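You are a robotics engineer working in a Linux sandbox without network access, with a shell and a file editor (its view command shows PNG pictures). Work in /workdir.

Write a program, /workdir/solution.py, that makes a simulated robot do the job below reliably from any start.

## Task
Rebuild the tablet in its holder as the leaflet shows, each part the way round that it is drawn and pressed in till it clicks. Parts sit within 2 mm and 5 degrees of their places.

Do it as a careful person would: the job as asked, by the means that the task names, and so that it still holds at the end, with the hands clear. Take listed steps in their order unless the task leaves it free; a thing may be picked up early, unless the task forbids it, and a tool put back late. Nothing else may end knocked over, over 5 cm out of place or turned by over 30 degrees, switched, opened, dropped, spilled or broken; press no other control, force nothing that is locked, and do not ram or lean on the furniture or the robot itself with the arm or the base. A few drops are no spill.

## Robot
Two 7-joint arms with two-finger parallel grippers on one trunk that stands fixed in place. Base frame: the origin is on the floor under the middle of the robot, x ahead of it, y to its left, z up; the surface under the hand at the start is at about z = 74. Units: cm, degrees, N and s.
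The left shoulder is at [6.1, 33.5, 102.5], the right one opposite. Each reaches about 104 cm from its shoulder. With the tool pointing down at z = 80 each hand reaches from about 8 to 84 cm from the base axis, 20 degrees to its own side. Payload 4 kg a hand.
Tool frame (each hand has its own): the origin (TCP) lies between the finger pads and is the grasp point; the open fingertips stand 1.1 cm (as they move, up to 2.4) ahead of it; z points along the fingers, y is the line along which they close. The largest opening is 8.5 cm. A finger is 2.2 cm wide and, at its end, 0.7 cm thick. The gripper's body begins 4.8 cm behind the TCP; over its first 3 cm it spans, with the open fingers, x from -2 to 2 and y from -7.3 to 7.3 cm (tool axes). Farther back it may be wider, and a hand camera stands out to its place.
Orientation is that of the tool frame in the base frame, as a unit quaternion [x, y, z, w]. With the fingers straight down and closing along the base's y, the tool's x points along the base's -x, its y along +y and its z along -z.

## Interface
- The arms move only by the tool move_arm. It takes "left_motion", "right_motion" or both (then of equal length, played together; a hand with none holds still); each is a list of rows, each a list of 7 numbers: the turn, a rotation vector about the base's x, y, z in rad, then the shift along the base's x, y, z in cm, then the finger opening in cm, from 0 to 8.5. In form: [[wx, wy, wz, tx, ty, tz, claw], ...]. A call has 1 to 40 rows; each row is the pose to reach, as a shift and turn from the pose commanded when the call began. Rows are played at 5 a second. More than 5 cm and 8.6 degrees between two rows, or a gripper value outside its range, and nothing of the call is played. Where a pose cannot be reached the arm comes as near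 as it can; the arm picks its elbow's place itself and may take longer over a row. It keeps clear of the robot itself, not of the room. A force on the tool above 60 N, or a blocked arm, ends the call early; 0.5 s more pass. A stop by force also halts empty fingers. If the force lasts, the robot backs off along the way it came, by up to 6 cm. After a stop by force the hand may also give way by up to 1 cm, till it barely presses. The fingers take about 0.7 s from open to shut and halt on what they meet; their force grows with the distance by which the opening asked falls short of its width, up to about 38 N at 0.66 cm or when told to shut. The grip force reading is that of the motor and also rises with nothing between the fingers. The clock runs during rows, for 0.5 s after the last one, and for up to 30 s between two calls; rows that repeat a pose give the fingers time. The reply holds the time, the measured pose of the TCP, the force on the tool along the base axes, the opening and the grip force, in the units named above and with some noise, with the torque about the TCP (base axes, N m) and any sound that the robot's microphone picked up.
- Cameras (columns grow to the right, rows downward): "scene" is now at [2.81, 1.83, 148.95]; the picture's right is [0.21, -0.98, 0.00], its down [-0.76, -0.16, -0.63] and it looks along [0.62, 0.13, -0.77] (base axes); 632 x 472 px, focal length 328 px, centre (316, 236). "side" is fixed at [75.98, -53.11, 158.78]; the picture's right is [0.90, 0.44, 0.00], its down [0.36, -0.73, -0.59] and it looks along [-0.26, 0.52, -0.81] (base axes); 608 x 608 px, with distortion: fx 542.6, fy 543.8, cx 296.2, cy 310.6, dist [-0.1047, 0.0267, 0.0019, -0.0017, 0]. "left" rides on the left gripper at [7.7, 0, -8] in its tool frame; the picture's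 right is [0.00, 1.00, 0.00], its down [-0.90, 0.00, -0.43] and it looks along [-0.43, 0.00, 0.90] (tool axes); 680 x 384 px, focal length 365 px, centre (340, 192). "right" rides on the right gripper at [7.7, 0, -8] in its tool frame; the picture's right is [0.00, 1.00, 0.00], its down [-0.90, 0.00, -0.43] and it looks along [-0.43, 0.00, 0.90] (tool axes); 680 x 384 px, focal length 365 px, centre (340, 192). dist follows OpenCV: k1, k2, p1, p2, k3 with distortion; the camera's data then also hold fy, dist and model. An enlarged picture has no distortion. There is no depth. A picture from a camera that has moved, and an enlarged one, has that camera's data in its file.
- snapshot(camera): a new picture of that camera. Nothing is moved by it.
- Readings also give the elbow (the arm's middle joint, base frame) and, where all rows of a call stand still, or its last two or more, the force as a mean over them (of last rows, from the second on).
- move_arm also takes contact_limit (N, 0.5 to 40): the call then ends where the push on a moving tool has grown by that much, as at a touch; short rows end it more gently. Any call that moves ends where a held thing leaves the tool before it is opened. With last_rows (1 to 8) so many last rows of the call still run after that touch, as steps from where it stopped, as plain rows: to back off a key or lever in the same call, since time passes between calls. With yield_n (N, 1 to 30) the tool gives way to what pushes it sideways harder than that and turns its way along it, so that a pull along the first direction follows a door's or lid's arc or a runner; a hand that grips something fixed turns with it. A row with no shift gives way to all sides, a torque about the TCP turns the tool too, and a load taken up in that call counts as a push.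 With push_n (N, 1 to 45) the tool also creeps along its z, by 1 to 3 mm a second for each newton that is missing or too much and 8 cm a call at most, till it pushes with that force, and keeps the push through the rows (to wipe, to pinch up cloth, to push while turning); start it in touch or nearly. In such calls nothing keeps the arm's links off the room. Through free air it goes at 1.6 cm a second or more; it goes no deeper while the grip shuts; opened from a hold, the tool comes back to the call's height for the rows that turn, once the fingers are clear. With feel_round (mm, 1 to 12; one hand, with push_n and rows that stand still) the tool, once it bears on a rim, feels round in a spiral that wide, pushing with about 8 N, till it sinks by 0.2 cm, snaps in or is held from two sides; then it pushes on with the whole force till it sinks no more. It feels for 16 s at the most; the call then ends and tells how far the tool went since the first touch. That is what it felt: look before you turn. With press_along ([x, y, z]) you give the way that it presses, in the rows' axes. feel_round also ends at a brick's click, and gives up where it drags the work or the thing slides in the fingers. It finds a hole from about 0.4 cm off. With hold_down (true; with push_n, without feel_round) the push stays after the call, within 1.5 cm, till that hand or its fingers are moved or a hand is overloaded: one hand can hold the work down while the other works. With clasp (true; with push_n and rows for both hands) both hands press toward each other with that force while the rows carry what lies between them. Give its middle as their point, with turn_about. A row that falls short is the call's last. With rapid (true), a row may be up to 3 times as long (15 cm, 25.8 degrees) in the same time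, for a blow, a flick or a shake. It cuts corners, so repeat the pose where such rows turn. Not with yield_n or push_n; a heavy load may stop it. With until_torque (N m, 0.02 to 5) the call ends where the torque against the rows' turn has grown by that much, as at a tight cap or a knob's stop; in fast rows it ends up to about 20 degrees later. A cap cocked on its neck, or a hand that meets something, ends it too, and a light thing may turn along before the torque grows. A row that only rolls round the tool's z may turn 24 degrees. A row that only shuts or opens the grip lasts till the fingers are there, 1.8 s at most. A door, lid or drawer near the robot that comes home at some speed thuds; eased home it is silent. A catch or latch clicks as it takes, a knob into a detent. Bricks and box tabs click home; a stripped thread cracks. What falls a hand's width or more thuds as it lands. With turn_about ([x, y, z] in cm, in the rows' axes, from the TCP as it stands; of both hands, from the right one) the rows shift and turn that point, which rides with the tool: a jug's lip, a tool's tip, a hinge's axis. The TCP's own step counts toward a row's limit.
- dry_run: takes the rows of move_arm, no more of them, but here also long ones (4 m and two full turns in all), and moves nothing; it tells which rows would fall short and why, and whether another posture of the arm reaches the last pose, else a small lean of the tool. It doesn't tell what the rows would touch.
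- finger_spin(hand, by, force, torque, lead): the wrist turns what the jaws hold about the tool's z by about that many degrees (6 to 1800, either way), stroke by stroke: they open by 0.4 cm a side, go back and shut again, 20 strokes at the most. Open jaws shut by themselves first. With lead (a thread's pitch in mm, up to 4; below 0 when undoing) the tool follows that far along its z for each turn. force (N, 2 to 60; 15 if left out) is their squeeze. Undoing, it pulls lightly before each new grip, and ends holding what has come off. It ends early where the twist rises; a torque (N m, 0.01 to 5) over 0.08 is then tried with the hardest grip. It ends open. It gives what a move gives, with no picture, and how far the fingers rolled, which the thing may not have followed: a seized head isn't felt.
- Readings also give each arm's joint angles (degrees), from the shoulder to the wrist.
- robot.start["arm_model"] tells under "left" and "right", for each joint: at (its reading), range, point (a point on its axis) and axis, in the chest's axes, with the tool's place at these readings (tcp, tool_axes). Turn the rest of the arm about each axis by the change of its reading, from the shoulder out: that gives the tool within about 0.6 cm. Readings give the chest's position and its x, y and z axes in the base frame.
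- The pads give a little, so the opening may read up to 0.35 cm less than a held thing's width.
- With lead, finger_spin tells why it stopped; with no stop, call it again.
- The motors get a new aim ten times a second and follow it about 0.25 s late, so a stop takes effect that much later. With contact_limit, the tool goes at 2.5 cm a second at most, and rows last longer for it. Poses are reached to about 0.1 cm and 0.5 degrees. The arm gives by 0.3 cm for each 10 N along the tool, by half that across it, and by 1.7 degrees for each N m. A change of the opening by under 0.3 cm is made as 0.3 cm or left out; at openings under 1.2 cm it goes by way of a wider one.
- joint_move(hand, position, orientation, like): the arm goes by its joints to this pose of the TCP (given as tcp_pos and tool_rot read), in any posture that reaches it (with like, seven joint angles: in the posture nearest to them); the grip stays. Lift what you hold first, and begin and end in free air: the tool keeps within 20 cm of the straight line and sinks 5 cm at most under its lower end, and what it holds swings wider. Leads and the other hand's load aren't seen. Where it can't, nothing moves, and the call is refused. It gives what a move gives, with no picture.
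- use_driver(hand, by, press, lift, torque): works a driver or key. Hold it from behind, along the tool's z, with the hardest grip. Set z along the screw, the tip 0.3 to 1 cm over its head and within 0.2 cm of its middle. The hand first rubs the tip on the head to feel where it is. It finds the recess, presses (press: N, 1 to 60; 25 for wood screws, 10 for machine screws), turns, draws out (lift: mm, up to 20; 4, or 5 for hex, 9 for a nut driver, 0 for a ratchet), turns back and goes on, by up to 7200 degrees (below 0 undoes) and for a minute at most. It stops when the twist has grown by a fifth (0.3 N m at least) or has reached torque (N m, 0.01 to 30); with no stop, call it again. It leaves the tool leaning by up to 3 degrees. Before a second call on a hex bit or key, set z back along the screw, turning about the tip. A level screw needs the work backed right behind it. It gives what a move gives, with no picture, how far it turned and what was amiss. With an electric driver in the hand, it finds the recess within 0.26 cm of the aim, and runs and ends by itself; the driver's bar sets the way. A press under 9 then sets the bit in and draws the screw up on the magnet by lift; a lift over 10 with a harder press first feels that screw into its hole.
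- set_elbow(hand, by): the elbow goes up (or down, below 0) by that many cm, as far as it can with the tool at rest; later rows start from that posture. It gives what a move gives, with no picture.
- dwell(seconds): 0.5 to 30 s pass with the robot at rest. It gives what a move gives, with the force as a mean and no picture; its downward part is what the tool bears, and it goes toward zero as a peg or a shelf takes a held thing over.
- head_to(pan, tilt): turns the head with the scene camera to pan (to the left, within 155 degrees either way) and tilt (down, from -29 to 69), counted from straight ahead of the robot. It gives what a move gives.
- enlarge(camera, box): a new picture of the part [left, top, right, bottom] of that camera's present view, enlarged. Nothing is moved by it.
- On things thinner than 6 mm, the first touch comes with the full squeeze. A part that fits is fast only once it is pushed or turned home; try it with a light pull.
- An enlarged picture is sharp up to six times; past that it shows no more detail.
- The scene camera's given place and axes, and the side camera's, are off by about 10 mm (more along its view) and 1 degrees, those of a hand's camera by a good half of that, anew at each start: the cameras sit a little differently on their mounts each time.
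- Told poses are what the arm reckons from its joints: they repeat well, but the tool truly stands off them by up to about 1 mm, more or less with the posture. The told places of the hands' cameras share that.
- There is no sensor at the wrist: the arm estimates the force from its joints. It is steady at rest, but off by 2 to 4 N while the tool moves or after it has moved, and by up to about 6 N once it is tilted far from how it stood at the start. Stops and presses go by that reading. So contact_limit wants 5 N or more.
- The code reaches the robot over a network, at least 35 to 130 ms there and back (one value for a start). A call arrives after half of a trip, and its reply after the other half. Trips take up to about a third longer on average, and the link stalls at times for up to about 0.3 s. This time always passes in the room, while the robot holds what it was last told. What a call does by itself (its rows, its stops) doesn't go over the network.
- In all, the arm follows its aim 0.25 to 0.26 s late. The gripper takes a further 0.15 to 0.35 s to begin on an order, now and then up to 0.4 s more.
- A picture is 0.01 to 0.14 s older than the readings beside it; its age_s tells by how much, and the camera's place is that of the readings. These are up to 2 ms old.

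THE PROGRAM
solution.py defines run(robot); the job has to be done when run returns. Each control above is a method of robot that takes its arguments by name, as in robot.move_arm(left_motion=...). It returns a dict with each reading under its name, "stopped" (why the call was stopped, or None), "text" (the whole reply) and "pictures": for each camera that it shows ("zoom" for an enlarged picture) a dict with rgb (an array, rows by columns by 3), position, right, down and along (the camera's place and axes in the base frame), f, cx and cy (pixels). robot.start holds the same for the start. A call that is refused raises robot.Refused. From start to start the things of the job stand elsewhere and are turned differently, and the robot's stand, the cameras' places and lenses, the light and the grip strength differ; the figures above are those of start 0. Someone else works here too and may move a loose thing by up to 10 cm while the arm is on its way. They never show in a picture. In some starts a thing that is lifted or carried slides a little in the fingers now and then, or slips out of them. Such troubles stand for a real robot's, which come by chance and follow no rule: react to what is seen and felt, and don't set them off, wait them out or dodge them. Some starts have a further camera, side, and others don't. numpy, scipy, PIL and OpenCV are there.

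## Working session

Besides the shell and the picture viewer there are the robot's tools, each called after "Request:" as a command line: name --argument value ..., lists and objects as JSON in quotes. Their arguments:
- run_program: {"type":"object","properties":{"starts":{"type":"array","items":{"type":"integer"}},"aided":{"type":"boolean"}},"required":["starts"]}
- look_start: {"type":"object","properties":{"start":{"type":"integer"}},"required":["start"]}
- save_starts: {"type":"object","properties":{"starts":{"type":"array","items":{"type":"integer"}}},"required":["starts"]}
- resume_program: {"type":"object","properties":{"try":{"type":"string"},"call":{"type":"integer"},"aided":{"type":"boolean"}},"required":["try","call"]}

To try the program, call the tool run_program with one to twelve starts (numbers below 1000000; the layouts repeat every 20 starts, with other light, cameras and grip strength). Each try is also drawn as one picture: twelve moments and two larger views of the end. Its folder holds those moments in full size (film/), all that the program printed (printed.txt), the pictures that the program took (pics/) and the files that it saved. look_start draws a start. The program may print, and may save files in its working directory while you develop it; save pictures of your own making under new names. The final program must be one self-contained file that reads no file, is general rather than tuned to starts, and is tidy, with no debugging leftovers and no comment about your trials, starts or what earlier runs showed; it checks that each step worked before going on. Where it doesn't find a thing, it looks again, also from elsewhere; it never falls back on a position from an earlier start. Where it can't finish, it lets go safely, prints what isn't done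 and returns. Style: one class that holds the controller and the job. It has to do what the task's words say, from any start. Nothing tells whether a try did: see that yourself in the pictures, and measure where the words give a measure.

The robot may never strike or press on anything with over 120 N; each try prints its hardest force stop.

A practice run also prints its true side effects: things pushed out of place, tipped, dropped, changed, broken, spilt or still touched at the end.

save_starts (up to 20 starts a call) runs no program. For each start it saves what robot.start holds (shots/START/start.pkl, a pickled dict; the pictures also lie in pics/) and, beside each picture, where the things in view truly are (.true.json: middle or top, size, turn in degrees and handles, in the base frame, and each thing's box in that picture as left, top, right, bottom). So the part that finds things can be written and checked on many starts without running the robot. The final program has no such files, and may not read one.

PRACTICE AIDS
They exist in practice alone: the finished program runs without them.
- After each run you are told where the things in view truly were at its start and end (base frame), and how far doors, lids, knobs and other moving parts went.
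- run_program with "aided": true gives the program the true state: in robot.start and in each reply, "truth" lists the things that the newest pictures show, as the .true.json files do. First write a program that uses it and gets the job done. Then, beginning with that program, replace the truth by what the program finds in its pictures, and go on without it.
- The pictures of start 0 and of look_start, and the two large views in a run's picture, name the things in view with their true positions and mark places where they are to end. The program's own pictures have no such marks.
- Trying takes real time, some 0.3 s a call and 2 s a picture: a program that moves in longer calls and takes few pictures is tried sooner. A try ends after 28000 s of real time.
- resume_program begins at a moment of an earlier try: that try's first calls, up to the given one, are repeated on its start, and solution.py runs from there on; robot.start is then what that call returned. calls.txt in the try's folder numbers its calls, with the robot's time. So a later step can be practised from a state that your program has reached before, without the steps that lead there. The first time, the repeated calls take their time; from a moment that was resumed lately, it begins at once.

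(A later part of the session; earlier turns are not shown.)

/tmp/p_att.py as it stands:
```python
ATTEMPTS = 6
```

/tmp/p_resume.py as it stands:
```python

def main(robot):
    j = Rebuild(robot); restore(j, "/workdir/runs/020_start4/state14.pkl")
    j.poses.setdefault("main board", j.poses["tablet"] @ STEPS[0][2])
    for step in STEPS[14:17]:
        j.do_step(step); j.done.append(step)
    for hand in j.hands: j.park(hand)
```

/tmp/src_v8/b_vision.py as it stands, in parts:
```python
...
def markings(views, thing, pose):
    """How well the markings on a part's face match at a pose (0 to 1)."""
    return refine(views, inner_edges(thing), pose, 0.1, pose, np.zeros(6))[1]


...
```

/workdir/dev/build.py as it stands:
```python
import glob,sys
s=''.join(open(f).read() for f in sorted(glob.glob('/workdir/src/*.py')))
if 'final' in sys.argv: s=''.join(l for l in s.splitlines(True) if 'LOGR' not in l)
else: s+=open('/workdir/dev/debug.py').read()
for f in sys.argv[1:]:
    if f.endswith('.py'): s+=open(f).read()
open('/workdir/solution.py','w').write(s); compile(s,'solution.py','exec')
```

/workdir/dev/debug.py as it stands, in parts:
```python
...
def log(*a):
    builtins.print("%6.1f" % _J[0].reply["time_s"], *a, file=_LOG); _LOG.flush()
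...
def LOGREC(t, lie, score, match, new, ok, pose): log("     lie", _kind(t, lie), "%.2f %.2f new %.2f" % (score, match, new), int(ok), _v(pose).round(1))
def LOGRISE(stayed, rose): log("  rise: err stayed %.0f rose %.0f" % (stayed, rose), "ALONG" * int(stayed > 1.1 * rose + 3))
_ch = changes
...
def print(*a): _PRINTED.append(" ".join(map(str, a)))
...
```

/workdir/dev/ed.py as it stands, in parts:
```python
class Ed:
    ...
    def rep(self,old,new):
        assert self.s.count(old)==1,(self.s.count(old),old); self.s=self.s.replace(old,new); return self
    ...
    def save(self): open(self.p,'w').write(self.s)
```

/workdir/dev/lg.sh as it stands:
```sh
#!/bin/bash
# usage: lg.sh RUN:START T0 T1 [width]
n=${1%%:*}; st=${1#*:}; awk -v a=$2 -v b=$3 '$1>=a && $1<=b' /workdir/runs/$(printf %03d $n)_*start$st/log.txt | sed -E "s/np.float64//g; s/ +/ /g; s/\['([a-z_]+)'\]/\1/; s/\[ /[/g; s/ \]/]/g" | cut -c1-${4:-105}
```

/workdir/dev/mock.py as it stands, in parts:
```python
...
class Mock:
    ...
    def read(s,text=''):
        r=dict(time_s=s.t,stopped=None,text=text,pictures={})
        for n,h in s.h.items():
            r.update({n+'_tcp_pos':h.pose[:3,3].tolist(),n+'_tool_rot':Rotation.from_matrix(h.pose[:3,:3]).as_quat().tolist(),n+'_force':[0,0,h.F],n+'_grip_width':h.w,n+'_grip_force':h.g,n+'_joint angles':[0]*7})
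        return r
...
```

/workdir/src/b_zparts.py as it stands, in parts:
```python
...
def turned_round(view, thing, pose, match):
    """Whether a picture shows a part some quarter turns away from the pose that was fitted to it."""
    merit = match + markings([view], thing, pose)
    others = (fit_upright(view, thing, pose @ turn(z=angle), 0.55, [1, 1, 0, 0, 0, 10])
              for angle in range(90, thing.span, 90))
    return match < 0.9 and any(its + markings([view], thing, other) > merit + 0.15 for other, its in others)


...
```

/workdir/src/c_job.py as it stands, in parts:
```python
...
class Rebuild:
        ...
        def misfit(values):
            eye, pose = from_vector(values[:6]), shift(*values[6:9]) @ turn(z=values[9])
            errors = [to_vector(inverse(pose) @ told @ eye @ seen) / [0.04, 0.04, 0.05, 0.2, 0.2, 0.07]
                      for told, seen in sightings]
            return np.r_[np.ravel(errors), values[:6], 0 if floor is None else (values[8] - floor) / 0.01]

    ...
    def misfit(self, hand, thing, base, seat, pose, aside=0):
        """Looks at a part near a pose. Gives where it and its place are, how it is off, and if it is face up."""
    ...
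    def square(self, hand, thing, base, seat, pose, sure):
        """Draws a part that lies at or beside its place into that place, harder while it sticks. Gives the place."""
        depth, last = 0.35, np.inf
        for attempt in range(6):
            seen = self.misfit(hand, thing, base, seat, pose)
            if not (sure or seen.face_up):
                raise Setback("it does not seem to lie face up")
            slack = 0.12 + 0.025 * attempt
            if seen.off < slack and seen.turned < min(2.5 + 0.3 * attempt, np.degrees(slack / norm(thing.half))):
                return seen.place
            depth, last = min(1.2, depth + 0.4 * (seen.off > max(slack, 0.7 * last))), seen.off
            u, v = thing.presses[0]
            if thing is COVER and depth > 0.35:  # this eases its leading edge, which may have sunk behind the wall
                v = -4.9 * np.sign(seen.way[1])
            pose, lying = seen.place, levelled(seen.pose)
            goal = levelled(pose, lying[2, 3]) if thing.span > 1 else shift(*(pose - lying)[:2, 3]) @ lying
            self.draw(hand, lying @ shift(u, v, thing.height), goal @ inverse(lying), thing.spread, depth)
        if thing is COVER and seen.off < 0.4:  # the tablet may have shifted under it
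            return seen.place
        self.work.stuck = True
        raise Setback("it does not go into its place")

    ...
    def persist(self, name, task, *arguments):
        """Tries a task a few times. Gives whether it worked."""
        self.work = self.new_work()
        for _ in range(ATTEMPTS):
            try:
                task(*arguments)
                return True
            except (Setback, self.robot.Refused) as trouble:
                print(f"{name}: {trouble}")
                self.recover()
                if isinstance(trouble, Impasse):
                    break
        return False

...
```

```bash
cd /workdir && grep -A70 "CRASH" runs/042_start69/log.txt | cut -c1-170 | grep -v "^ *[~^]*$" | sed -n 16,40p; dev/lg.sh 42:69 2050 2095 130 | tail -32; dev/lg.sh 42:69 205 222 130 | tail -12
```

```text
  File "solution.py", line 1479, in fit_part
    hand, found = self.lay_in(thing, base, seat)
  File "solution.py", line 1473, in lay_in
    return self.bring(thing, pose, base, seat) if fresh else self.fetch(thing, lie, pose, base, seat), None
  File "solution.py", line 1248, in fetch
    self.turn_over(hand, thing, lie, rest, heading)
  File "solution.py", line 1547, in f
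    try: r = orig(self, *a, **k)
  File "solution.py", line 1227, in turn_over
    self.pick(lie, pose, Record(hand=hand, grip=shift(*-to_end) @ grip, width=width))
  File "solution.py", line 1547, in f
    try: r = orig(self, *a, **k)
  File "solution.py", line 1099, in pick
    pose = self.measure(hand, thing, pose, over)
  File "solution.py", line 1547, in f
    try: r = orig(self, *a, **k)
  File "solution.py", line 1023, in measure
    view, pose, _ = self.sight(hand, thing, pose, depth=0.3)
  File "solution.py", line 1014, in sight
    if abs(yaw_of(inverse(pose) @ seen)) > 55 or turned_round(view, thing, seen, match):
  File "solution.py", line 443, in turned_round
    merit = match + markings([view], thing, pose)
  File "solution.py", line 269, in markings
    return refine(views, inner_edges(thing), pose, 0.1, pose, np.zeros(6))[1]
  File "solution.py", line 209, in refine
2057.0 lie UP 0.58 0.66 new 1.00 0 [54.1 7.8 73.8 0. -0. 25.4]
2057.0 lie DOWN 0.85 1.04 new 1.00 1 [54.1 7.8 73.8 0. -0. 25.1]
2057.0 lie EDGE 0.34 0.69 new 0.00 0 [54.1 8.6 73.9 0. -0. 23.9]
2057.0 lie EDGE 0.34 0.67 new 1.00 0 [54.9 8.3 73.5 0. -0. 113.9]
2057.0 lie UP 0.46 0.56 new 1.00 0 [54. 7.8 73.8 4.4 12.1 24.]
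2057.0 lie UP 0.45 0.53 new 1.00 0 [54.3 7.6 75.1 -12.8 -1.5 25.2]
2057.0 RECOGNISE [54.17 7.66 74.38] ('DOWN', array([54.11, 7.79, 73.78, 0. , -0. , -64.89])) truth [([54.2, 7.8, 74.2], 25.0, 180)
2057.0 GRIPS 0 ['u+0.0', 'u-0.8', 'u+0.8', 'v+0.0', 'v-0.8', 'v+0.8'] half
2064.3 view_from_above l err [0.03 0.09 -0.04] F [0.1 1.1 2.7] w 8.53 0.1 q [14 40 -15 72 10 69 -29]
2064.3 RELAY [-4. -16. -1.95 -0. -0. -0.]
2064.3 PLAN camera window ('left', 'cost 0.7', 'w', (2.0000000000011955), 'post', array([-0., 0., 0., 205.]))
2064.3 PLAN camera window ('left', 'cost 4.3', 'w', (2.0000000000011955), 'post', array([0., -0., 0., 25.]))
2066.5 approach l err [0.06 -0.02 -0.04] F [-0.8 1.5 3.6] w 2.83 0.0 q [23 47 -8 84 8 50 -59]
2070.0 !! play the left arm stopped: stopped in row 14 (left hand): the force on the tool changed by as much as was asked; the com
2070.0 feel l err [0. 0. 0.] F [-1.9 -0.8 2.] w 2.83 0.0 q [23 50 -7 85 8 45 -59]
2071.4 grasp l err [0.12 -0.04 0.18] F [-1.1 -0.6 4.8] w 2.0 41.4 q [23 50 -7 85 8 45 -59]
2072.9 grasp l err [-0.01 0.03 -0.01] F [-1.3 0. 1.1] w 2.0 41.4 q [23 49 -8 85 8 46 -59]
2072.9 rise: err stayed 11 rose 42 
2074.3 clear_away l err [-0.03 0.03 -0.03] F [-2.2 3. 1.3] w 2.0 41.0 q [23 48 -8 85 8 47 -59]
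2076.1 set_down l err [-0.02 0.01 0.01] F [-2.6 1.7 3.1] w 2.0 41.1 q [14 43 -8 92 8 45 -51]
2076.1 slid [-0.01 0.02 0. -0. 0. 0.] match 0.94 w 2.0
2078.5 set_down l err [0. -0.01 -0.04] F [-3.1 0.5 0.7] w 2.0 40.9 q [15 46 -7 93 8 41 -51]
2080.1 set_down l err [0. -0.01 -0.07] F [-2.3 1.7 2.] w 2.0 41.0 q [15 47 -7 93 8 41 -51]
2081.8 release l err [0.01 -0.02 -0.06] F [-2.5 1.8 2.2] w 2.27 0.0 q [15 47 -7 93 8 41 -51]
2083.2 lift l err [-0.02 -0.03 0.01] F [-1.4 2.2 2.] w 2.27 0.1 q [15 42 -8 91 7 47 -50]
2083.2 CLEARED
2087.4 park l err [-0.02 -0.07 -0.02] F [-3.2 0.7 0.8] w 2.27 0.0 q [-49 12 -37 101 7 70 100]
2093.3 approach r err [-0.01 -0.02 -0.03] F [-1.4 -1.2 -0.1] w 2.75 0.1 q [78 57 22 116 -35 -44 -12]
2094.9 measure r err [-0.03 0. 0.01] F [-1.2 -1.6 0.3] w 2.75 0.1 q [85 59 24 108 -46 -37 -5]
2094.9 !! CRASH Traceback (most recent call last):
2094.9 real 1803.4822454452515 cpu 199.09595596 views 427
2094.9 rss MB 364
 205.2 set_down r err [-0. -0.02 -0.05] F [1.2 -1.2 -0.1] w 2.0 18.5 q [42 63 -2 53 2 64 -63]
 206.8 set_down r err [0.01 0.04 -0.04] F [0.8 -0.8 -0.9] w 2.0 18.5 q [42 63 -2 53 2 63 -63]
 208.2 release r err [0.01 0.04 -0.04] F [0.6 -0.8 -1.2] w 2.32 0.2 q [42 63 -2 53 2 63 -63]
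 209.5 lift r err [0.05 -0.03 0.04] F [0.3 -0.6 -1.1] w 2.32 0.0 q [41 60 -4 52 3 68 -64]
 213.8 park r err [0.01 0.05 0.01] F [0.4 -0.5 -1.8] w 2.32 0.1 q [-66 18 -62 101 16 71 90]
 218.6 approach l err [0.02 -0.07 0.01] F [-0.7 1.1 1.4] w 2.81 0.3 q [22 44 -4 88 4 48 -8]
 220.1 measure l err [-0.02 -0. 0.04] F [-0.3 1.6 2.5] w 2.81 0.1 q [22 38 -4 101 4 41 -8]
 220.1 !! fit_part it does not lie where it should
 221.9 release l err [-0.01 -0.01 0.03] F [-0.3 1.6 2.8] w 3.08 0.0 q [22 38 -4 101 4 41 -8]
```

```bash
cd /workdir && dev/lg.sh 42:68 1130 1345 120 | grep -E "text|PRESS|CHECK|!!|rise|RECOG|STEP|CLEARED|grasp" | cut -c1-130; python3 - <<'E'
exec(open('dev/ed.py').read())
e=Ed('src/b_zparts.py')
e.rep('''    merit = match + markings([view], thing, pose)
''','''    if match > 0.9 or len(thing.shapes) == 1:
        return False
    merit = match + markings([view], thing, pose)
''')
e.rep("    return match < 0.9 and any(its","    return any(its")
e.save()
e=Ed('src/c_job.py')
e.rep("            except (Setback, self.robot.Refused) as trouble:\n","            except Exception as trouble:  # whatever it was, the hands must let go safely\n                LOGRTROUBLE(trouble)\n")
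e.save()
e=Ed('dev/debug.py')
e.rep("def LOGRISE(","def LOGRTROUBLE(t):\n    if not isinstance(t, Setback):\n        import traceback; log('!! CRASH', traceback.format_exc()); print('CRASH', repr(t))\ndef LOGRISE(")
e.save()
E
```

```text
1139.1 !! fit_part it lies the wrong way round
1163.4 RECOGNISE [58.7 -0.01 76.15] ('UP', array([58.57, 0.12, 76.04, -0. , -0. , 89.35])) truth [([64.6, 30.5, 75.7], -
1181.4 text: ['heard: pop']
1181.4 grasp r err [0.14 -0.12 0.37] F [-0.8 -4.5 8.6] w 5.17 3.4 q [32 57 1 64 -1 59 -32]
1181.4 !! fit_part the grip missed it
1197.2 RECOGNISE [58.72 0.12 76.15] ('UP', array([58.6 , 0.22, 76.13, -0. , -0. , 89.93])) truth [([64.6, 30.5, 75.7], -
1215.6 grasp l err [0.01 0.01 0.33] F [0. 1.5 2.2] w 5.4 30.0 q [26 60 -10 59 9 62 -36]
1217.1 grasp l err [0.03 0.01 -0.02] F [-0.8 0.8 -2.6] w 5.4 29.7 q [27 59 -10 58 10 63 -36]
1217.1 rise: err stayed 85 rose 687 
1229.9 CLEARED
1240.6 grasp l err [0.02 -0.05 0.09] F [1. 0. 0.3] w 5.4 19.2 q [27 59 -33 75 34 56 42]
1241.9 grasp l err [-0.01 0.03 -0.02] F [-1.6 0.9 -3.1] w 5.4 19.0 q [27 58 -33 75 34 56 42]
1241.9 rise: err stayed 8 rose 76 
1255.3 CHECK [0.02 -0.02 0. 0.16] match 0.97 
1262.1 text: ['heard: snap']
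1264.7 PRESS clicks 12 of 13
1285.5 PRESS clicks 12 of 13
1306.1 PRESS clicks 12 of 13
1326.3 PRESS clicks 12 of 13
1333.4 text: ['heard: snap']
1336.2 PRESS clicks 13 of 13
1337.4 CHECK [-0. -0.06 0. 0.43] match 0.93 
1337.4 STEP 13 battery call 910
```

```bash
cd /workdir && python3 dev/build.py /tmp/p_att.py && (timeout 280 python3 dev/mock.py 13 slip=5 row=20 lie=1 last=4 2>&1 | tail -8 | cut -c1-150 &  timeout 280 python3 dev/mock.py 15 slip=4 row=16 lie=2 last=5 2>&1 | tail -8 | cut -c1-150; wait); grep -c CRASH /tmp/mock13/log.txt /tmp/mock15/log.txt
```

```text
large camera: it lies so that it cannot be made out
large camera: it lies so that it cannot be made out
large camera: it lies so that it cannot be made out
large camera: it lies so that it cannot be made out
large camera: it lies so that it cannot be made out
GAVE UP large camera
The tablet is rebuilt.
seated 7 of 17 t 608.3999999999987
small shield: it is not to be seen
small shield: it is not to be seen
small shield: it is not to be seen
small shield: it is not to be seen
small shield: it is not to be seen
GAVE UP small shield
The tablet is rebuilt.
seated 6 of 17 t 675.9000000000108
/tmp/mock13/log.txt:0
/tmp/mock15/log.txt:0
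```

```bash
cd /workdir && python3 - <<'E'
import cv2,numpy as np,glob
ims=[]
for s in (66,67,68,70,71,72,73,74,75):
    d='runs/041_start%d'%s
    f=sorted(glob.glob(d+'/pics/*_zoom.png'),key=lambda p:int(p.split('/')[-1].split('_')[0]))[-2]
    im=cv2.resize(cv2.imread(f),(442,250),interpolation=cv2.INTER_AREA); cv2.putText(im,str(s),(3,14),0,0.5,(0,255,255),1); ims.append(im)
cv2.imwrite('dev/a.png',np.vstack([np.hstack(ims[i:i+3]) for i in (0,3,6)]))
E
```

```text
(no output)
```

View /workdir/dev/a.png

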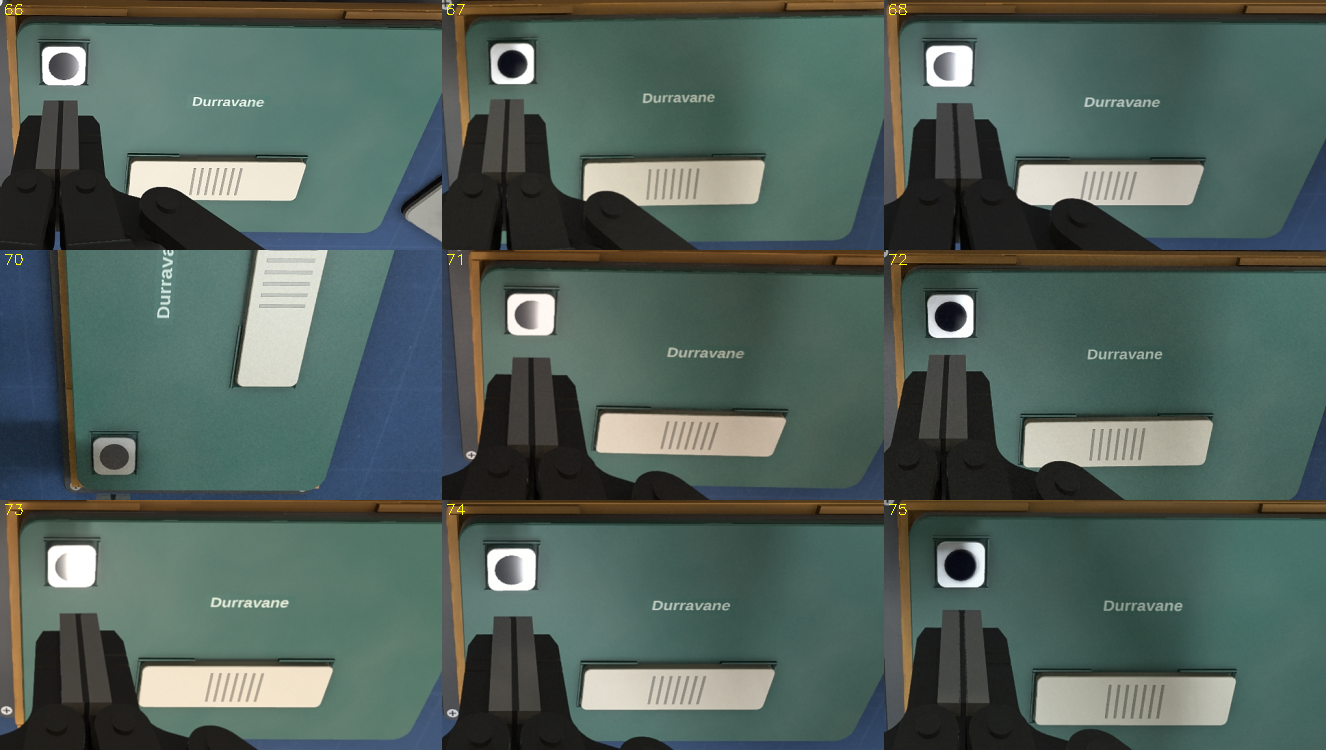

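```bash
cd /workdir && grep -A400 "STEP 3" /tmp/mock13/log.txt | grep -E "lie |RECOG|changes|!!|TIPPED|CLEARED" | head -24 | cut -c1-140; echo; grep -A400 "STEP 2" /tmp/mock15/log.txt | grep -E "lie |RECOG|changes|!!|TIPPED|CLEARED" | head -24 | cut -c1-140
```

```text
 191.3   !! fit_part it slipped out of the fingers
 201.1   changes [(3.1, [59.4, -22.4]), (1.3, [64.4, -8.6])]
 203.9      lie DOWN 0.44 0.59 new 0.00 0 [ 63.5  -8.8  74.9 -36.3  -2.8  -1.1]
 203.9      lie DOWN 0.44 0.61 new 1.00 0 [ 65.   -9.   76.9 -24.6  -1.6  -0.6]
 203.9      lie EDGE 0.67 1.07 new 1.00 0 [64.4 -8.6 74.1  0.  -0.  89.3]
 203.9      lie EDGE 0.55 0.97 new 0.00 0 [63.5 -9.  74.1  0.   0.   0.1]
 203.9      lie UP 0.37 0.39 new 0.00 0 [ 63.9 -10.2  75.9  14.3  14.7  -0.5]
 203.9      lie UP 0.35 0.40 new 0.00 0 [ 63.9 -10.   75.9  18.2  31.9   5.9]
 203.9   RECOGNISE [64.55 -8.64 76.16] None truth []
 211.8      lie UP 0.37 0.53 new 0.00 0 [69.4  5.  75.6 -0.  -0.  -0.1]
 211.8      lie DOWN 0.69 1.06 new 0.00 0 [69.4  5.  75.5 -0.  -0.  -0.3]
 211.8      lie DOWN 0.56 0.65 new 0.00 0 [66.6  2.2 75.3  7.  -9.3  0.4]
 211.8      lie EDGE 0.66 0.72 new 0.00 0 [69.2  4.4 79.3 -0.  -0.   0.2]
 211.8      lie EDGE 0.65 0.83 new 0.00 0 [67.4  7.2 75.4 -8.6 -2.4 -0.4]
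 211.8      lie UP 0.32 0.48 new 0.00 0 [67.1  6.7 76.  73.3 -0.4 -0.9]
 211.8   RECOGNISE [69.41  5.01 76.16] None truth []
 219.7   RECOGNISE [ 59.11 -22.72  74.41] None truth []
 238.6   !! fit_part it lies so that it cannot be made out
 247.8   changes [(3.1, [59.4, -22.4]), (1.3, [64.4, -8.6])]
 250.6      lie DOWN 0.44 0.59 new 0.00 0 [ 63.5  -8.8  74.9 -36.3  -2.8  -1.1]
 250.6      lie DOWN 0.44 0.61 new 1.00 0 [ 65.   -9.   76.9 -24.6  -1.6  -0.6]
 250.6      lie EDGE 0.67 1.07 new 1.00 0 [64.4 -8.6 74.1  0.  -0.  89.3]
 250.6      lie EDGE 0.55 0.97 new 0.00 0 [63.5 -9.  74.1  0.   0.   0.1]
 250.6      lie UP 0.37 0.39 new 0.00 0 [ 63.9 -10.2  75.9  14.3  14.7  -0.5]
```

```bash
cd /workdir && python3 - <<'E'
exec(open('dev/ed.py').read())
e=Ed('src/c_job.py')
e.rep('''            if not (sure or seen.face_up):
''','''            if not (sure or seen.face_up or self.misfit(hand, thing, base, seat, pose, 3).face_up):  # past any glare
''')
e.save()
E
python3 dev/build.py /tmp/p_att.py && (timeout 400 python3 dev/mock.py 13 slip=4 row=10 lie=1 last=4 2>&1 | tail -8 | cut -c1-150 &  timeout 400 python3 dev/mock.py 15 slip=4 row=10 lie=2 last=5 2>&1 | tail -8 | cut -c1-150; wait); grep -c CRASH /tmp/mock13/log.txt /tmp/mock15/log.txt; grep -c TIPPED /tmp/mock13/log.txt /tmp/mock15/log.txt
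```

```text
large camera: it is not to be seen
large camera: it is not to be seen
large camera: it is not to be seen
large camera: it is not to be seen
large camera: it is not to be seen
GAVE UP large camera
The tablet is rebuilt.
seated 7 of 17 t 596.3999999999974
small shield: it is not to be seen
small shield: it is not to be seen
small shield: it is not to be seen
small shield: it is not to be seen
small shield: it is not to be seen
GAVE UP small shield
The tablet is rebuilt.
seated 6 of 17 t 650.1000000000059
/tmp/mock13/log.txt:0
/tmp/mock15/log.txt:0
/tmp/mock13/log.txt:0
/tmp/mock15/log.txt:0
```

```bash
cd /workdir && grep -A400 "STEP 3" /tmp/mock13/log.txt | grep -E "lie |RECOG|changes|!!|TIPPED|CLEARED" | head -12 | cut -c1-140; echo; grep -A400 "STEP 2" /tmp/mock15/log.txt | grep -E "lie |RECOG|changes|!!|TIPPED|CLEARED" | head -12 | cut -c1-140; cat dev/resume.sh dev/p_drop.py
```

```text
 191.3   !! fit_part it slipped out of the fingers
 201.1   changes [(2.5, [59.4, -22.4])]
 205.5      lie UP 0.37 0.53 new 0.00 0 [69.4  5.  75.6 -0.  -0.  -0.1]
 205.5      lie DOWN 0.69 1.06 new 0.00 0 [69.4  5.  75.5 -0.  -0.  -0.3]
 205.5      lie DOWN 0.56 0.65 new 0.00 0 [66.6  2.2 75.3  7.  -9.3  0.4]
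 205.5      lie EDGE 0.66 0.72 new 0.00 0 [69.2  4.4 79.3 -0.  -0.   0.2]
 205.5      lie EDGE 0.65 0.83 new 0.00 0 [67.4  7.2 75.4 -8.6 -2.4 -0.4]
 205.5      lie UP 0.32 0.48 new 0.00 0 [67.1  6.7 76.  73.3 -0.4 -0.9]
 205.5   RECOGNISE [69.41  5.01 76.16] None truth []
 213.4      lie EDGE 0.92 1.06 new 1.00 0 [ 59.5 -22.3  74.2   0.    0.   88.3]
 213.4      lie EDGE 0.40 1.08 new 1.00 0 [ 59.5 -22.3  74.2   0.    0.   88.3]
 213.4   RECOGNISE [ 59.11 -22.73  74.41] None truth []
#!/bin/bash
# usage: resume.sh RUNNO STEP [LASTSTEP]  -> builds solution.py that restores the state and prints the call number
n=${1%%:*}; st=${1#*:}; d=$(ls -d /workdir/runs/$(printf %03d $n)_*start$st)
cat > /tmp/p_resume.py <<EOF

def main(robot):
    j = Rebuild(robot); restore(j, "$d/state$(printf %02d $2).pkl")
    j.poses.setdefault("main board", j.poses["tablet"] @ STEPS[0][2])
    for step in STEPS[$2:${3:-17}]:
        j.do_step(step); j.done.append(step)
    for hand in j.hands: j.park(hand)
EOF
python3 /workdir/dev/build.py /tmp/p_resume.py; grep "STEP $2 " $d/log.txt; basename $d

# practice only: lets each part fall once, somewhere on its way
_sd = Rebuild.set_down
_RNG = [None]
DROP = set(range(17))
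def _sd2(s, hand, thing, goal, base=None):
    if _RNG[0] is None: _RNG[0] = np.random.default_rng(int(abs(s.holder[0, 3] + s.holder[1, 3]) * 1000))
    rng = _RNG[0]
    if len(s.done) in DROP and not hasattr(s.work, "dropped"):
        s.work.dropped = True
        place = goal if base is None else s.poses[base.name] @ goal
        height = max(hand.floor, place[2, 3]) + CARRY
        rows = s.path(hand, hand.aim, *[levelled(end, height) @ inverse(hand.held) for end in (hand.aim @ hand.held, place)], pace=3.0)
        k = int(rng.integers(0, len(rows))); pitch = rng.uniform(25, 55) if rng.random() < 0.35 else 0
        log("  FORCED DROP row", k, "of", len(rows), "pitch %.0f" % pitch)
        if pitch:
            end = shift(z=0.5) @ rows[k][0] @ turn(y=pitch)
            if not s.reaches(hand, end): end = rows[k][0]
            rows = rows[:k + 1] + s.path(hand, rows[k][0], end); k = len(rows); rows += rows[-1:] * 3
        rows = rows[:k] + [(p, hand.claw + 1.0) for p, _ in (rows + rows[-1:] * 3)[k:k + 3]]
        s.play(hand, rows); raise Setback("dropped on purpose")
    return _sd(s, hand, thing, goal, base)
Rebuild.set_down = _sd2
ATTEMPTS = 12
```

```bash
cd /workdir && (timeout 400 python3 dev/mock.py 13 slip=4 row=13 lie=1 last=4 2>&1 | tail -5 | cut -c1-150 &  timeout 400 python3 dev/mock.py 15 slip=4 row=14 lie=2 last=5 2>&1 | tail -5 | cut -c1-150; wait); grep -c CRASH /tmp/mock13/log.txt /tmp/mock15/log.txt; grep -c TIPPED /tmp/mock13/log.txt /tmp/mock15/log.txt; python3 dev/build.py dev/p_drop.py; cp -r src backups/src_v10
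```

```text
3 lines; [] ['The tablet is rebuilt.']
large camera: it slipped out of the fingers
large camera: it had to be turned over
The tablet is rebuilt.
seated 8 of 17 t 489.99999999998624
3 lines; [] ['The tablet is rebuilt.']
small shield: it slipped out of the fingers
small shield: it had to be turned over
The tablet is rebuilt.
seated 7 of 17 t 538.499999999989
/tmp/mock13/log.txt:0
/tmp/mock15/log.txt:0
/tmp/mock13/log.txt:1
/tmp/mock15/log.txt:1
```

Request:
run_program --starts '[161,166,173,178]' --aided true

```text
start 161: the program ran to its end; ended at 3332 s after 2020 calls; force stops 1, the hardest at 60 N; side effects: none; picture: runs/043_start161/film.png
truly, at the start (base frame, cm): main board middle [66.3, 23.0, 75.7], turned -91.0 degrees; large camera middle [59.7, -21.0, 75.8], turned -83.0 degrees; small camera middle [56.1, -33.0, 75.8], turned -83.0 degrees; card reader middle [62.6, -37.5, 75.7], turned 13.0 degrees; vibration motor middle [49.6, -28.5, 75.7], turned -78.0 degrees; headphone socket middle [54.1, -22.0, 75.8], turned -77.0 degrees; charging board middle [50.6, -34.0, 75.7], turned -78.0 degrees; antenna module middle [60.7, -26.5, 75.7], turned 10.0 degrees; loudspeaker middle [48.6, -23.0, 75.8], turned -79.0 degrees; loudspeaker middle [51.6, -39.5, 75.8], turned -77.0 degrees; tablet battery middle [57.8, 28.0, 75.7], turned -90.0 degrees; tablet battery middle [57.6, 18.4, 75.7], turned -90.0 degrees; wide shield middle [61.6, -32.0, 75.7], turned 11.0 degrees; small shield middle [57.1, -38.5, 75.7], turned -83.0 degrees; back cover middle [78.3, -28.9, 77.0], turned -114.0 degrees; camera window middle [55.1, -27.5, 75.7], turned -82.0 degrees
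truly, at the end (base frame, cm): main board middle [69.2, -2.1, 76.2], turned -90.0 degrees; large camera middle [69.4, 5.1, 76.3], turned -90.0 degrees; small camera middle [69.5, -8.9, 76.2], turned 0.0 degrees; card reader middle [66.9, 5.1, 76.2], turned -90.0 degrees; vibration motor middle [64.5, 5.1, 76.2], turned -78.0 degrees; headphone socket middle [69.5, -11.3, 76.2], turned -89.0 degrees; charging board middle [66.6, -11.1, 76.2], turned -89.0 degrees; antenna module middle [64.1, -10.9, 76.2], turned -90.0 degrees; loudspeaker middle [61.2, -10.9, 76.3], turned -90.0 degrees; loudspeaker middle [61.2, 5.1, 76.3], turned -90.0 degrees; tablet battery middle [63.5, -6.0, 76.2], turned -90.0 degrees; tablet battery middle [63.5, 0.2, 76.2], turned -90.0 degrees; wide shield middle [69.2, 0.5, 76.3], turned -90.0 degrees; small shield middle [69.2, -3.5, 76.3], turned -90.0 degrees; back cover middle [65.0, -2.9, 76.6], turned -90.0 degrees; camera window middle [69.4, 5.1, 77.0], turned -91.0 degrees
44 lines; [] ['The tablet is rebuilt.']

start 166: the program ran to its end; ended at 3629 s after 1953 calls; force stops 0; side effects: none; picture: runs/043_start166/film.png
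truly, at the start (base frame, cm): main board middle [77.4, 39.7, 75.7], turned -81.0 degrees; large camera middle [73.0, -11.7, 75.8], turned -125.0 degrees; small camera middle [62.2, -18.2, 75.8], turned -126.0 degrees; card reader middle [63.9, -25.9, 75.7], turned -29.0 degrees; vibration motor middle [60.5, -10.5, 75.7], turned -121.0 degrees; headphone socket middle [68.2, -8.7, 75.8], turned -120.0 degrees; charging board middle [57.5, -15.2, 75.7], turned -121.0 degrees; antenna module middle [70.0, -16.5, 75.7], turned -33.0 degrees; loudspeaker middle [63.5, -5.7, 75.8], turned -122.0 degrees; loudspeaker middle [54.5, -19.9, 75.8], turned -119.0 degrees; tablet battery middle [68.2, 43.1, 75.7], turned -80.0 degrees; tablet battery middle [69.6, 33.6, 75.7], turned -80.0 degrees; wide shield middle [67.0, -21.2, 75.7], turned -32.0 degrees; small shield middle [59.2, -22.9, 75.7], turned -125.0 degrees; back cover middle [96.5, -13.5, 77.0], turned -114.0 degrees; camera window middle [65.2, -13.5, 75.7], turned -125.0 degrees
truly, at the end (base frame, cm): main board middle [74.2, 12.9, 76.2], turned -90.0 degrees; large camera middle [74.4, 20.1, 76.3], turned -89.0 degrees; small camera middle [52.4, 6.7, 74.3], turned -4.0 degrees; card reader middle [71.9, 20.1, 76.2], turned -91.0 degrees; vibration motor middle [69.5, 20.1, 76.2], turned -100.0 degrees; headphone socket middle [74.5, 3.7, 76.2], turned -89.0 degrees; charging board middle [65.5, -1.5, 74.2], turned 49.0 degrees; antenna module middle [69.1, 4.1, 76.2], turned 91.0 degrees; loudspeaker middle [66.2, 20.1, 76.3], turned -89.0 degrees; loudspeaker middle [66.2, 4.1, 76.3], turned -90.0 degrees; tablet battery middle [68.5, 9.0, 76.2], turned -90.0 degrees; tablet battery middle [68.5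, 15.2, 76.2], turned -90.0 degrees; wide shield middle [74.2, 15.5, 76.3], turned -90.0 degrees; small shield middle [74.2, 11.5, 76.3], turned 90.0 degrees; back cover middle [70.0, 12.1, 76.6], turned -90.0 degrees; camera window middle [74.4, 20.1, 77.0], turned -89.0 degrees
48 lines; ['GAVE UP small camera', 'GAVE UP charging board'] ['The tablet is rebuilt.']

start 173: the program ran to its end; ended at 3588 s after 2032 calls; force stops 0; side effects: none; picture: runs/043_start173/film.png
truly, at the start (base frame, cm): main board middle [78.6, 41.5, 75.7], turned -62.0 degrees; large camera middle [71.8, -17.2, 75.8], turned -114.0 degrees; small camera middle [62.6, -25.7, 75.8], turned -114.0 degrees; card reader middle [65.8, -32.9, 75.7], turned -18.0 degrees; vibration motor middle [59.4, -18.5, 75.7], turned -109.0 degrees; headphone socket middle [66.6, -15.2, 75.8], turned -108.0 degrees; charging board middle [57.4, -23.7, 75.7], turned -109.0 degrees; antenna module middle [69.8, -22.5, 75.7], turned -21.0 degrees; loudspeaker middle [61.4, -13.2, 75.8], turned -110.0 degrees; loudspeaker middle [55.4, -28.9, 75.8], turned -108.0 degrees; tablet battery middle [68.7, 41.8, 75.7], turned -61.0 degrees; tablet battery middle [73.2, 33.3, 75.7], turned -61.0 degrees; wide shield middle [67.8, -27.7, 75.7], turned -20.0 degrees; small shield middle [60.6, -30.9, 75.7], turned -114.0 degrees; back cover middle [91.7, -22.3, 77.0], turned -75.0 degrees; camera window middle [64.6, -20.5, 75.7], turned -113.0 degrees
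truly, at the end (base frame, cm): main board middle [74.2, 7.8, 76.2], turned -90.0 degrees; large camera middle [74.4, 15.0, 76.3], turned 0.0 degrees; small camera middle [74.5, 1.0, 76.2], turned 1.0 degrees; card reader middle [71.9, 15.0, 76.2], turned -89.0 degrees; vibration motor middle [69.5, 15.0, 76.2], turned 139.0 degrees; headphone socket middle [74.5, -1.4, 76.2], turned -91.0 degrees; antenna module middle [69.1, -1.0, 76.2], turned 92.0 degrees; loudspeaker middle [66.2, -1.0, 76.3], turned -90.0 degrees; tablet battery middle [68.5, 3.9, 76.2], turned -89.0 degrees; tablet battery middle [68.5, 10.1, 76.2], turned -90.0 degrees; wide shield middle [74.2, 10.4, 76.3], turned -90.0 degrees; small shield middle [74.2, 6.4, 76.3], turned -90.0 degrees; back cover middle [70.0, 7.0, 76.6], turned -90.0 degrees; camera window middle [74.4, 15.0, 77.0], turned 91.0 degrees; stand plate middle [67.8, 7.0, 77.0], turned -90.0 degrees; parts board middle [63.5, -23.0, 74.9], turned -110.0 degrees
46 lines; [] ['The tablet is rebuilt.']

start 178: the program ran to its end; ended at 4644 s after 2535 calls; force stops 0; side effects: none; picture: runs/043_start178/film.png
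truly, at the start (base frame, cm): main board middle [69.4, 29.7, 75.7], turned -98.0 degrees; large camera middle [67.1, -20.5, 75.8], turned -91.0 degrees; small camera middle [61.8, -31.9, 75.8], turned -91.0 degrees; card reader middle [67.5, -37.3, 75.7], turned 5.0 degrees; vibration motor middle [56.0, -26.5, 75.7], turned -87.0 degrees; headphone socket middle [61.5, -20.7, 75.8], turned -86.0 degrees; charging board middle [56.2, -32.0, 75.7], turned -87.0 degrees; antenna module middle [67.2, -26.1, 75.7], turned 1.0 degrees; loudspeaker middle [55.9, -20.9, 75.8], turned -87.0 degrees; loudspeaker middle [56.3, -37.6, 75.8], turned -85.0 degrees; tablet battery middle [61.5, 35.7, 75.7], turned -97.0 degrees; tablet battery middle [60.2, 26.2, 75.7], turned -97.0 degrees; wide shield middle [67.4, -31.7, 75.7], turned 2.0 degrees; small shield middle [61.9, -37.5, 75.7], turned -91.0 degrees; back cover middle [80.5, -29.5, 77.0], turned -79.0 degrees; camera window middle [61.6, -26.3, 75.7], turned -91.0 degrees
truly, at the end (base frame, cm): main board middle [64.2, 2.8, 76.2], turned -90.0 degrees; large camera middle [64.4, 10.0, 76.3], turned -90.0 degrees; small camera middle [64.5, -4.0, 76.2], turned 0.0 degrees; card reader middle [65.2, -30.9, 74.8], turned -9.0 degrees; vibration motor middle [59.5, 10.0, 76.2], turned -93.0 degrees; headphone socket middle [64.5, -6.4, 76.2], turned -90.0 degrees; charging board middle [61.6, -6.2, 76.2], turned -90.0 degrees; antenna module middle [59.1, -6.0, 76.2], turned -90.0 degrees; loudspeaker middle [55.6, -19.9, 75.7], turned -79.0 degrees; loudspeaker middle [56.2, 10.0, 76.3], turned 90.0 degrees; tablet battery middle [58.5, -1.1, 76.2], turned -90.0 degrees; tablet battery middle [58.5, 5.1,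 76.2], turned -90.0 degrees; wide shield middle [64.2, 5.4, 76.3], turned -90.0 degrees; small shield middle [64.2, 1.4, 76.3], turned -90.0 degrees; back cover middle [60.0, 2.0, 76.6], turned -90.0 degrees; camera window middle [64.4, 10.0, 77.0], turned 90.0 degrees
66 lines; ['GAVE UP card reader', 'GAVE UP loudspeaker'] ['The tablet is rebuilt.']
```

```bash
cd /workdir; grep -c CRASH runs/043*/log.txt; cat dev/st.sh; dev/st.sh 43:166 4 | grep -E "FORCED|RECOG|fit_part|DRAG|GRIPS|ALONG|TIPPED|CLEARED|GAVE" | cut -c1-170
```

```text
runs/043_start161/log.txt:0
runs/043_start166/log.txt:0
runs/043_start173/log.txt:0
runs/043_start178/log.txt:0
#!/bin/bash
# usage: st.sh RUN:START STEP [lines] [skip]  -> condensed log of a step
n=${1%%:*}; st=${1#*:}; awk -v s=$2 '/ STEP /{on=($3==s)} on' /workdir/runs/$(printf %03d $n)_*start$st/log.txt | grep "RECOG\|GRIPS\|'feel\|'grasp\|DRAW\|'draw\|CHECK\|fit_part\|PRESS\|measured \[" | sed -E "s/np.float64//g; s/ +/ /g; s/\[ /[/g; s/ \]/]/g; s/ q \[.*//; s/array//; s/RECOGNISE \[[^]]*\]/REC/; s/ half.*//; s/-?0\. /0 /g; s/['(),]//g; s/!! fit_part/!!/" | cut -c1-115 | tail -n +${4:-1} | head -${3:-30}
 744.9 GRIPS 0 [v+0.8 v+0.0 u+0.0 u+0.8 v-0.8 u-0.8]
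 796.7 GRIPS 1 [v+0.8 v+0.0 u+0.0 u+0.8 v-0.8 u-0.8]
 849.7 GRIPS 2 [u-0.8 u+0.0 u+0.8 v+0.8 v+0.0 v-0.8]
 908.7 GRIPS 3 [u-0.8 u+0.0 u+0.8 v+0.8 v+0.0 v-0.8]
```

```bash
cd /workdir && dev/st.sh 43:166 8 | grep -E "FORCED|RECOG|fit_part|DRAG|GRIPS|ALONG|TIPPED|CLEARED|GAVE" | cut -c1-150
```

```text
2130.5 GRIPS 0 [v-0.8 v+0.0 u-0.8 u+0.0 u+0.8 v+0.8]
2160.7 GRIPS 1 [v-0.8 v+0.0 u-0.8 v+0.8 u+0.0 u+0.8]
2190.9 GRIPS 2 [v-0.8 v+0.0 v+0.8 u-0.8 u+0.0 u+0.8]
2225.4 GRIPS 3 [v+0.0 v-0.8 v+0.8 u-0.8 u+0.0 u+0.8]
2253.0 GRIPS 4 [v-0.8 v+0.0 v+0.8 u-0.8 u+0.0 u+0.8]
```

```bash
cd /workdir && cat > dev/stp.sh <<'E'
#!/bin/bash
# usage: stp.sh RUN:START STEP  -> the recovery story of a step
n=${1%%:*}; st=${1#*:}; awk -v s=$2 '/ STEP /{on=($3==s)} on' /workdir/runs/$(printf %03d $n)_*start$st/log.txt | grep -E "FORCED|RECOG|fit_part|DRAG|ALONG|TIPPED|CLEARED|GAVE" | sed -E "s/np.float64//g; s/ +/ /g; s/\[ /[/g; s/ \]/]/g; s/array//; s/RECOGNISE \[[^]]*\]/REC/; s/-?0\. /0 /g; s/['(),]//g; s/!! fit_part/!!/; s/the (left|right) arm stopped: stopped in row [0-9]+ (left|right) hand: //" | cut -c1-${3:-105}
E
chmod +x dev/stp.sh; dev/stp.sh 43:166 4; echo; dev/stp.sh 43:166 8
```

```text
 706.3 FORCED DROP row 10 of 11 pitch 34
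 711.3 !! dropped on purpose
 744.9 REC DOWN [74.68 5.26 76.41 20.89 16.45 -103.87] truth [[74.6 5.2 76.4] 165.0 155]
 770.0 !! the grip missed it
 796.7 REC DOWN [74.92 5.02 75.87 0  0  -101.76] truth [[74.9 5.1 76.4] 168.0 159]
 823.8 !! the grip missed it
 849.7 REC DOWN [75.49 5.31 76.6  0  0  -95.56] truth [[75.5 5.4 76.3] 173.0 162]
 871.6 DRAG [75.49 5.31 77.1] 0
 871.6 !! it had to be drawn clear
 908.7 REC DOWN [75.52 5.32 76.24 0  0  -97.02] truth [[75.5 5.4 76.3] 172.0 162]
 939.7 CLEARED
 975.5 TIPPED
 975.5 !! it had to be turned over
1019.2 REC DOWN [55.18 6.76 73.92 0  0  -129.85] truth [[55.2 6.8 74.3] -130.0 180]
1047.1 CLEARED
1083.0 TIPPED
1083.0 !! it had to be turned over
1127.3 REC EDGE [53.87 11.25 73.79 0  0  -65.72] truth [[54.0 11.1 74.6] 118.0 90]
1148.0 CLEARED
1161.1 !! it does not lie flat where it was seen
1185.1 REC DOWN [53.76 15.13 73.93 0  0  -112.19] truth [[53.8 15.2 74.3] 157.0 180]
1212.6 CLEARED
1247.5 TIPPED
1247.5 !! it had to be turned over
1291.4 REC DOWN [52.88 6.6  74.06 0  0  -48.14] truth [[52.9 6.7 74.3] 42.0 180]
1319.0 CLEARED
1354.4 TIPPED
1354.4 !! it had to be turned over
1398.8 REC DOWN [55.41 14.76 74.09 0  0  -119.16] truth [[55.4 14.8 74.3] -29.0 180]
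1426.1 CLEARED
1461.4 TIPPED
1461.4 !! it had to be turned over
1504.3 REC DOWN [56.61 8.98 74.05 0  0  -100.43] truth [[56.6 9.0 74.3] -11.0 180]
1530.9 CLEARED
1565.9 TIPPED
1565.9 !! it had to be turned over
1610.6 REC DOWN [52.01 15.41 73.94 0  0  -71.48] truth [[52.0 15.5 74.3] -162.0 180]
1637.0 CLEARED
1672.2 TIPPED
1672.2 !! it had to be turned over
1675.0 GAVE UP small camera

2113.1 FORCED DROP row 4 of 9 pitch 0
2115.1 !! dropped on purpose
2130.5 REC UP [64.91 -0.74 74.07 16.36 -3.06 46.56] truth [[64.8 -0.8 74.6] 46.0 13]
2145.2 !! the grip missed it
2160.7 REC UP [65.3  -1.14 74.13 8.03 -4.75 46.68] truth [[65.2 -1.2 74.5] 47.0 11]
2175.8 !! the held thing left the tool; the commanded pose is now the measured one
2190.9 REC UP [65.44 -1.29 74.13 11.93 -5.08 46.08] truth [[65.4 -1.3 74.5] 47.0 10]
2208.5 DRAG [65.44 -1.39 74.58] 0
2208.5 !! it had to be drawn clear
2225.4 REC UP [65.5  -1.38 74.23 17.24 10.53 48.31] truth [[65.5 -1.4 74.5] 49.0 16]
2237.7 !! there is no room for the fingers
2253.0 REC UP [65.61 -1.42 73.87 0  0  47.3] truth [[65.5 -1.4 74.5] 49.0 16]
2268.7 !! there is no room for the fingers
2283.9 REC UP [65.52 -1.37 74.1  17.08 10.58 48.14] truth [[65.5 -1.4 74.5] 49.0 16]
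2300.8 DRAG [65.64 -1.46 74.53] 1
2300.8 !! it had to be drawn clear
2317.0 REC UP [65.6  -1.43 74.03 0  0  46.85] truth [[65.5 -1.4 74.5] 49.0 16]
2333.3 !! the grip missed it
2350.2 REC UP [65.49 -1.46 74.1  0  0  50.2] truth [[65.4 -1.5 74.5] 49.0 11]
2371.1 !! there is no room for the fingers
2388.0 REC UP [65.49 -1.46 74.08 0  0  50.24] truth [[65.4 -1.5 74.5] 49.0 11]
2410.3 DRAG [65.49 -1.46 74.54] 2
2410.3 !! it had to be drawn clear
2425.6 REC None truth [[65.5 -1.5 74.2] 49.0 0]
2430.4 REC None truth [[65.5 -1.5 74.2] 49.0 0]
2434.4 REC None truth [[65.5 -1.5 74.2] 49.0 0]
2438.8 REC UP [65.56 -1.48 73.78 0  0  48.77] truth [[65.5 -1.5 74.2] 49.0 0]
2460.8 !! there is no room for the fingers
2477.4 REC None truth [[65.5 -1.5 74.2] 49.0 0]
2481.1 REC None truth [[65.5 -1.5 74.2] 49.0 0]
2485.2 REC UP [65.55 -1.5  73.83 0  0  48.55] truth [[65.5 -1.5 74.2] 49.0 0]
2498.4 !! there is no room for the fingers
2501.9 GAVE UP charging board
```

```bash
cd /workdir && dev/stp.sh 43:178 6 95 | head -40; echo; for k in 10 11; do dev/stp.sh 43:178 $k 95 | head -30; done
```

```text
1820.5 FORCED DROP row 1 of 17 pitch 0
1822.1 !! dropped on purpose
1837.5 REC UP [65.27 -32.87 74.42 0  0  -13.05] truth [[65.3 -32.7 74.8] -13.0 0]
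1855.8 !! there is no room for the fingers
1870.1 REC UP [65.27 -32.9  74.68 0  0  -13.09] truth [[65.3 -32.7 74.8] -13.0 0]
1888.1 !! there is no room for the fingers
1902.7 REC UP [65.26 -32.88 74.63 0  0  -13.08] truth [[65.3 -32.7 74.8] -13.0 0]
1922.9 DRAG [65.26 -32.88 75.03] 0
1922.9 !! it had to be drawn clear
1938.5 REC UP [65.14 -32.87 74.58 0  0  -11.71] truth [[65.1 -32.7 74.8] -11.0 0]
1957.0 !! there is no room for the fingers
1972.3 REC UP [65.14 -32.88 74.59 0  0  -11.75] truth [[65.1 -32.7 74.8] -11.0 0]
1990.7 !! there is no room for the fingers
2005.9 REC UP [65.14 -32.89 74.61 0  0  -11.63] truth [[65.1 -32.7 74.8] -11.0 0]
2026.9 DRAG [65.14 -32.89 75.01] 1
2026.9 !! it had to be drawn clear
2042.7 REC UP [64.99 -33.  74.57 0  0  -11.78] truth [[65.0 -32.9 74.8] -11.0 0]
2062.7 !! there is no room for the fingers
2077.6 REC UP [65.  -33.02 74.5  0  0  -11.87] truth [[65.0 -32.9 74.8] -11.0 0]
2096.5 !! there is no room for the fingers
2112.0 REC UP [65.02 -33.03 74.66 0  0  -11.8] truth [[65.0 -32.9 74.8] -11.0 0]
2132.7 DRAG [65.02 -33.03 75.06] 2
2132.7 !! it had to be drawn clear
2148.8 REC UP [65.14 -31.11 74.54 0  0  -10.19] truth [[65.2 -31.0 74.8] -10.0 0]
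2165.3 !! there is no room for the fingers
2180.5 REC UP [65.14 -31.17 74.37 0  0  -10.18] truth [[65.2 -31.0 74.8] -10.0 0]
2200.8 !! there is no room for the fingers
2203.7 GAVE UP card reader

2520.0 FORCED DROP row 9 of 17 pitch 30
2524.7 !! dropped on purpose
2541.2 REC DOWN [59.62 -12.45 73.75 0  0  -103.42] truth [[55.6 -19.9 75.7] -81.0 90 [59.6 -12.
2573.4 CLEARED
2603.7 TIPPED
2603.7 !! it had to be turned over
2635.1 REC UP [48.21 6.11 73.97 0  0  -84.3] truth [[55.6 -19.9 75.7] -81.0 90 [48.2 6.1 74.3] 
2662.6 CLEARED
2710.3 !! it does not lie where it should
2725.6 REC None truth [[55.6 -19.9 75.7] -81.0 90 [56.2 10.1 76.3] 90.0 0]
2794.8 !! it is not to be seen
2813.2 REC None truth [[55.6 -19.9 75.7] -81.0 90 [56.2 10.1 76.3] 90.0 0]
2831.4 REC None truth [[55.6 -19.9 75.7] -81.0 90 [56.2 10.1 76.3] 90.0 0]
2874.0 DRAG [62.58 5.41 76.14] 0
2874.0 !! it lies so that it cannot be made out
2888.9 REC None truth [[55.6 -19.9 75.7] -81.0 90 [56.2 10.1 76.3] 90.0 0]
2900.4 REC None truth [[55.6 -19.9 75.7] -81.0 90 [56.2 10.1 76.3] 90.0 0]
2920.2 REC None truth [[55.6 -19.9 75.7] -81.0 90 [56.2 10.1 76.3] 90.0 0]
2933.8 REC None truth [[55.6 -19.9 75.7] -81.0 90 [56.2 10.1 76.3] 90.0 0]
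3012.4 !! it is not to be seen
3030.5 REC None truth [[55.6 -19.9 75.7] -81.0 90 [56.2 10.1 76.3] 90.0 0]
3048.4 REC None truth [[55.6 -19.9 75.7] -81.0 90 [56.2 10.1 76.3] 90.0 0]
3061.2 REC None truth [[55.6 -19.9 75.7] -81.0 90 [56.2 10.1 76.3] 90.0 0]
3100.2 DRAG [62.88 5.07 76.14] 1
3100.2 !! it lies so that it cannot be made out
3115.2 REC None truth [[55.6 -19.9 75.7] -81.0 90 [56.2 10.0 76.3] 90.0 0]
3126.8 REC None truth [[55.6 -19.9 75.7] -81.0 90 [56.2 10.0 76.3] 90.0 0]
3147.3 REC None truth [[55.6 -19.9 75.7] -81.0 90 [56.2 10.0 76.3] 90.0 0]
3226.4 !! it is not to be seen
3244.8 REC None truth [[55.6 -19.9 75.7] -81.0 90 [56.2 10.0 76.3] 90.0 0]
3315.7 !! it is not to be seen
3334.4 REC None truth [[55.6 -19.9 75.7] -81.0 90 [56.2 10.0 76.3] 90.0 0]
3346.9 REC None truth [[55.6 -19.9 75.7] -81.0 90 [56.2 10.0 76.3] 90.0 0]
3369.6 REC None truth [[55.6 -19.9 75.7] -81.0 90 [56.2 10.0 76.3] 90.0 0]
3384.1 REC None truth [[55.6 -19.9 75.7] -81.0 90 [56.2 10.0 76.3] 90.0 0]
3464.1 !! it is not to be seen
3482.7 REC None truth [[55.6 -19.9 75.7] -81.0 90 [56.2 10.0 76.3] 90.0 0]
3501.5 REC None truth [[55.6 -19.9 75.7] -81.0 90 [56.2 10.0 76.3] 90.0 0]
```

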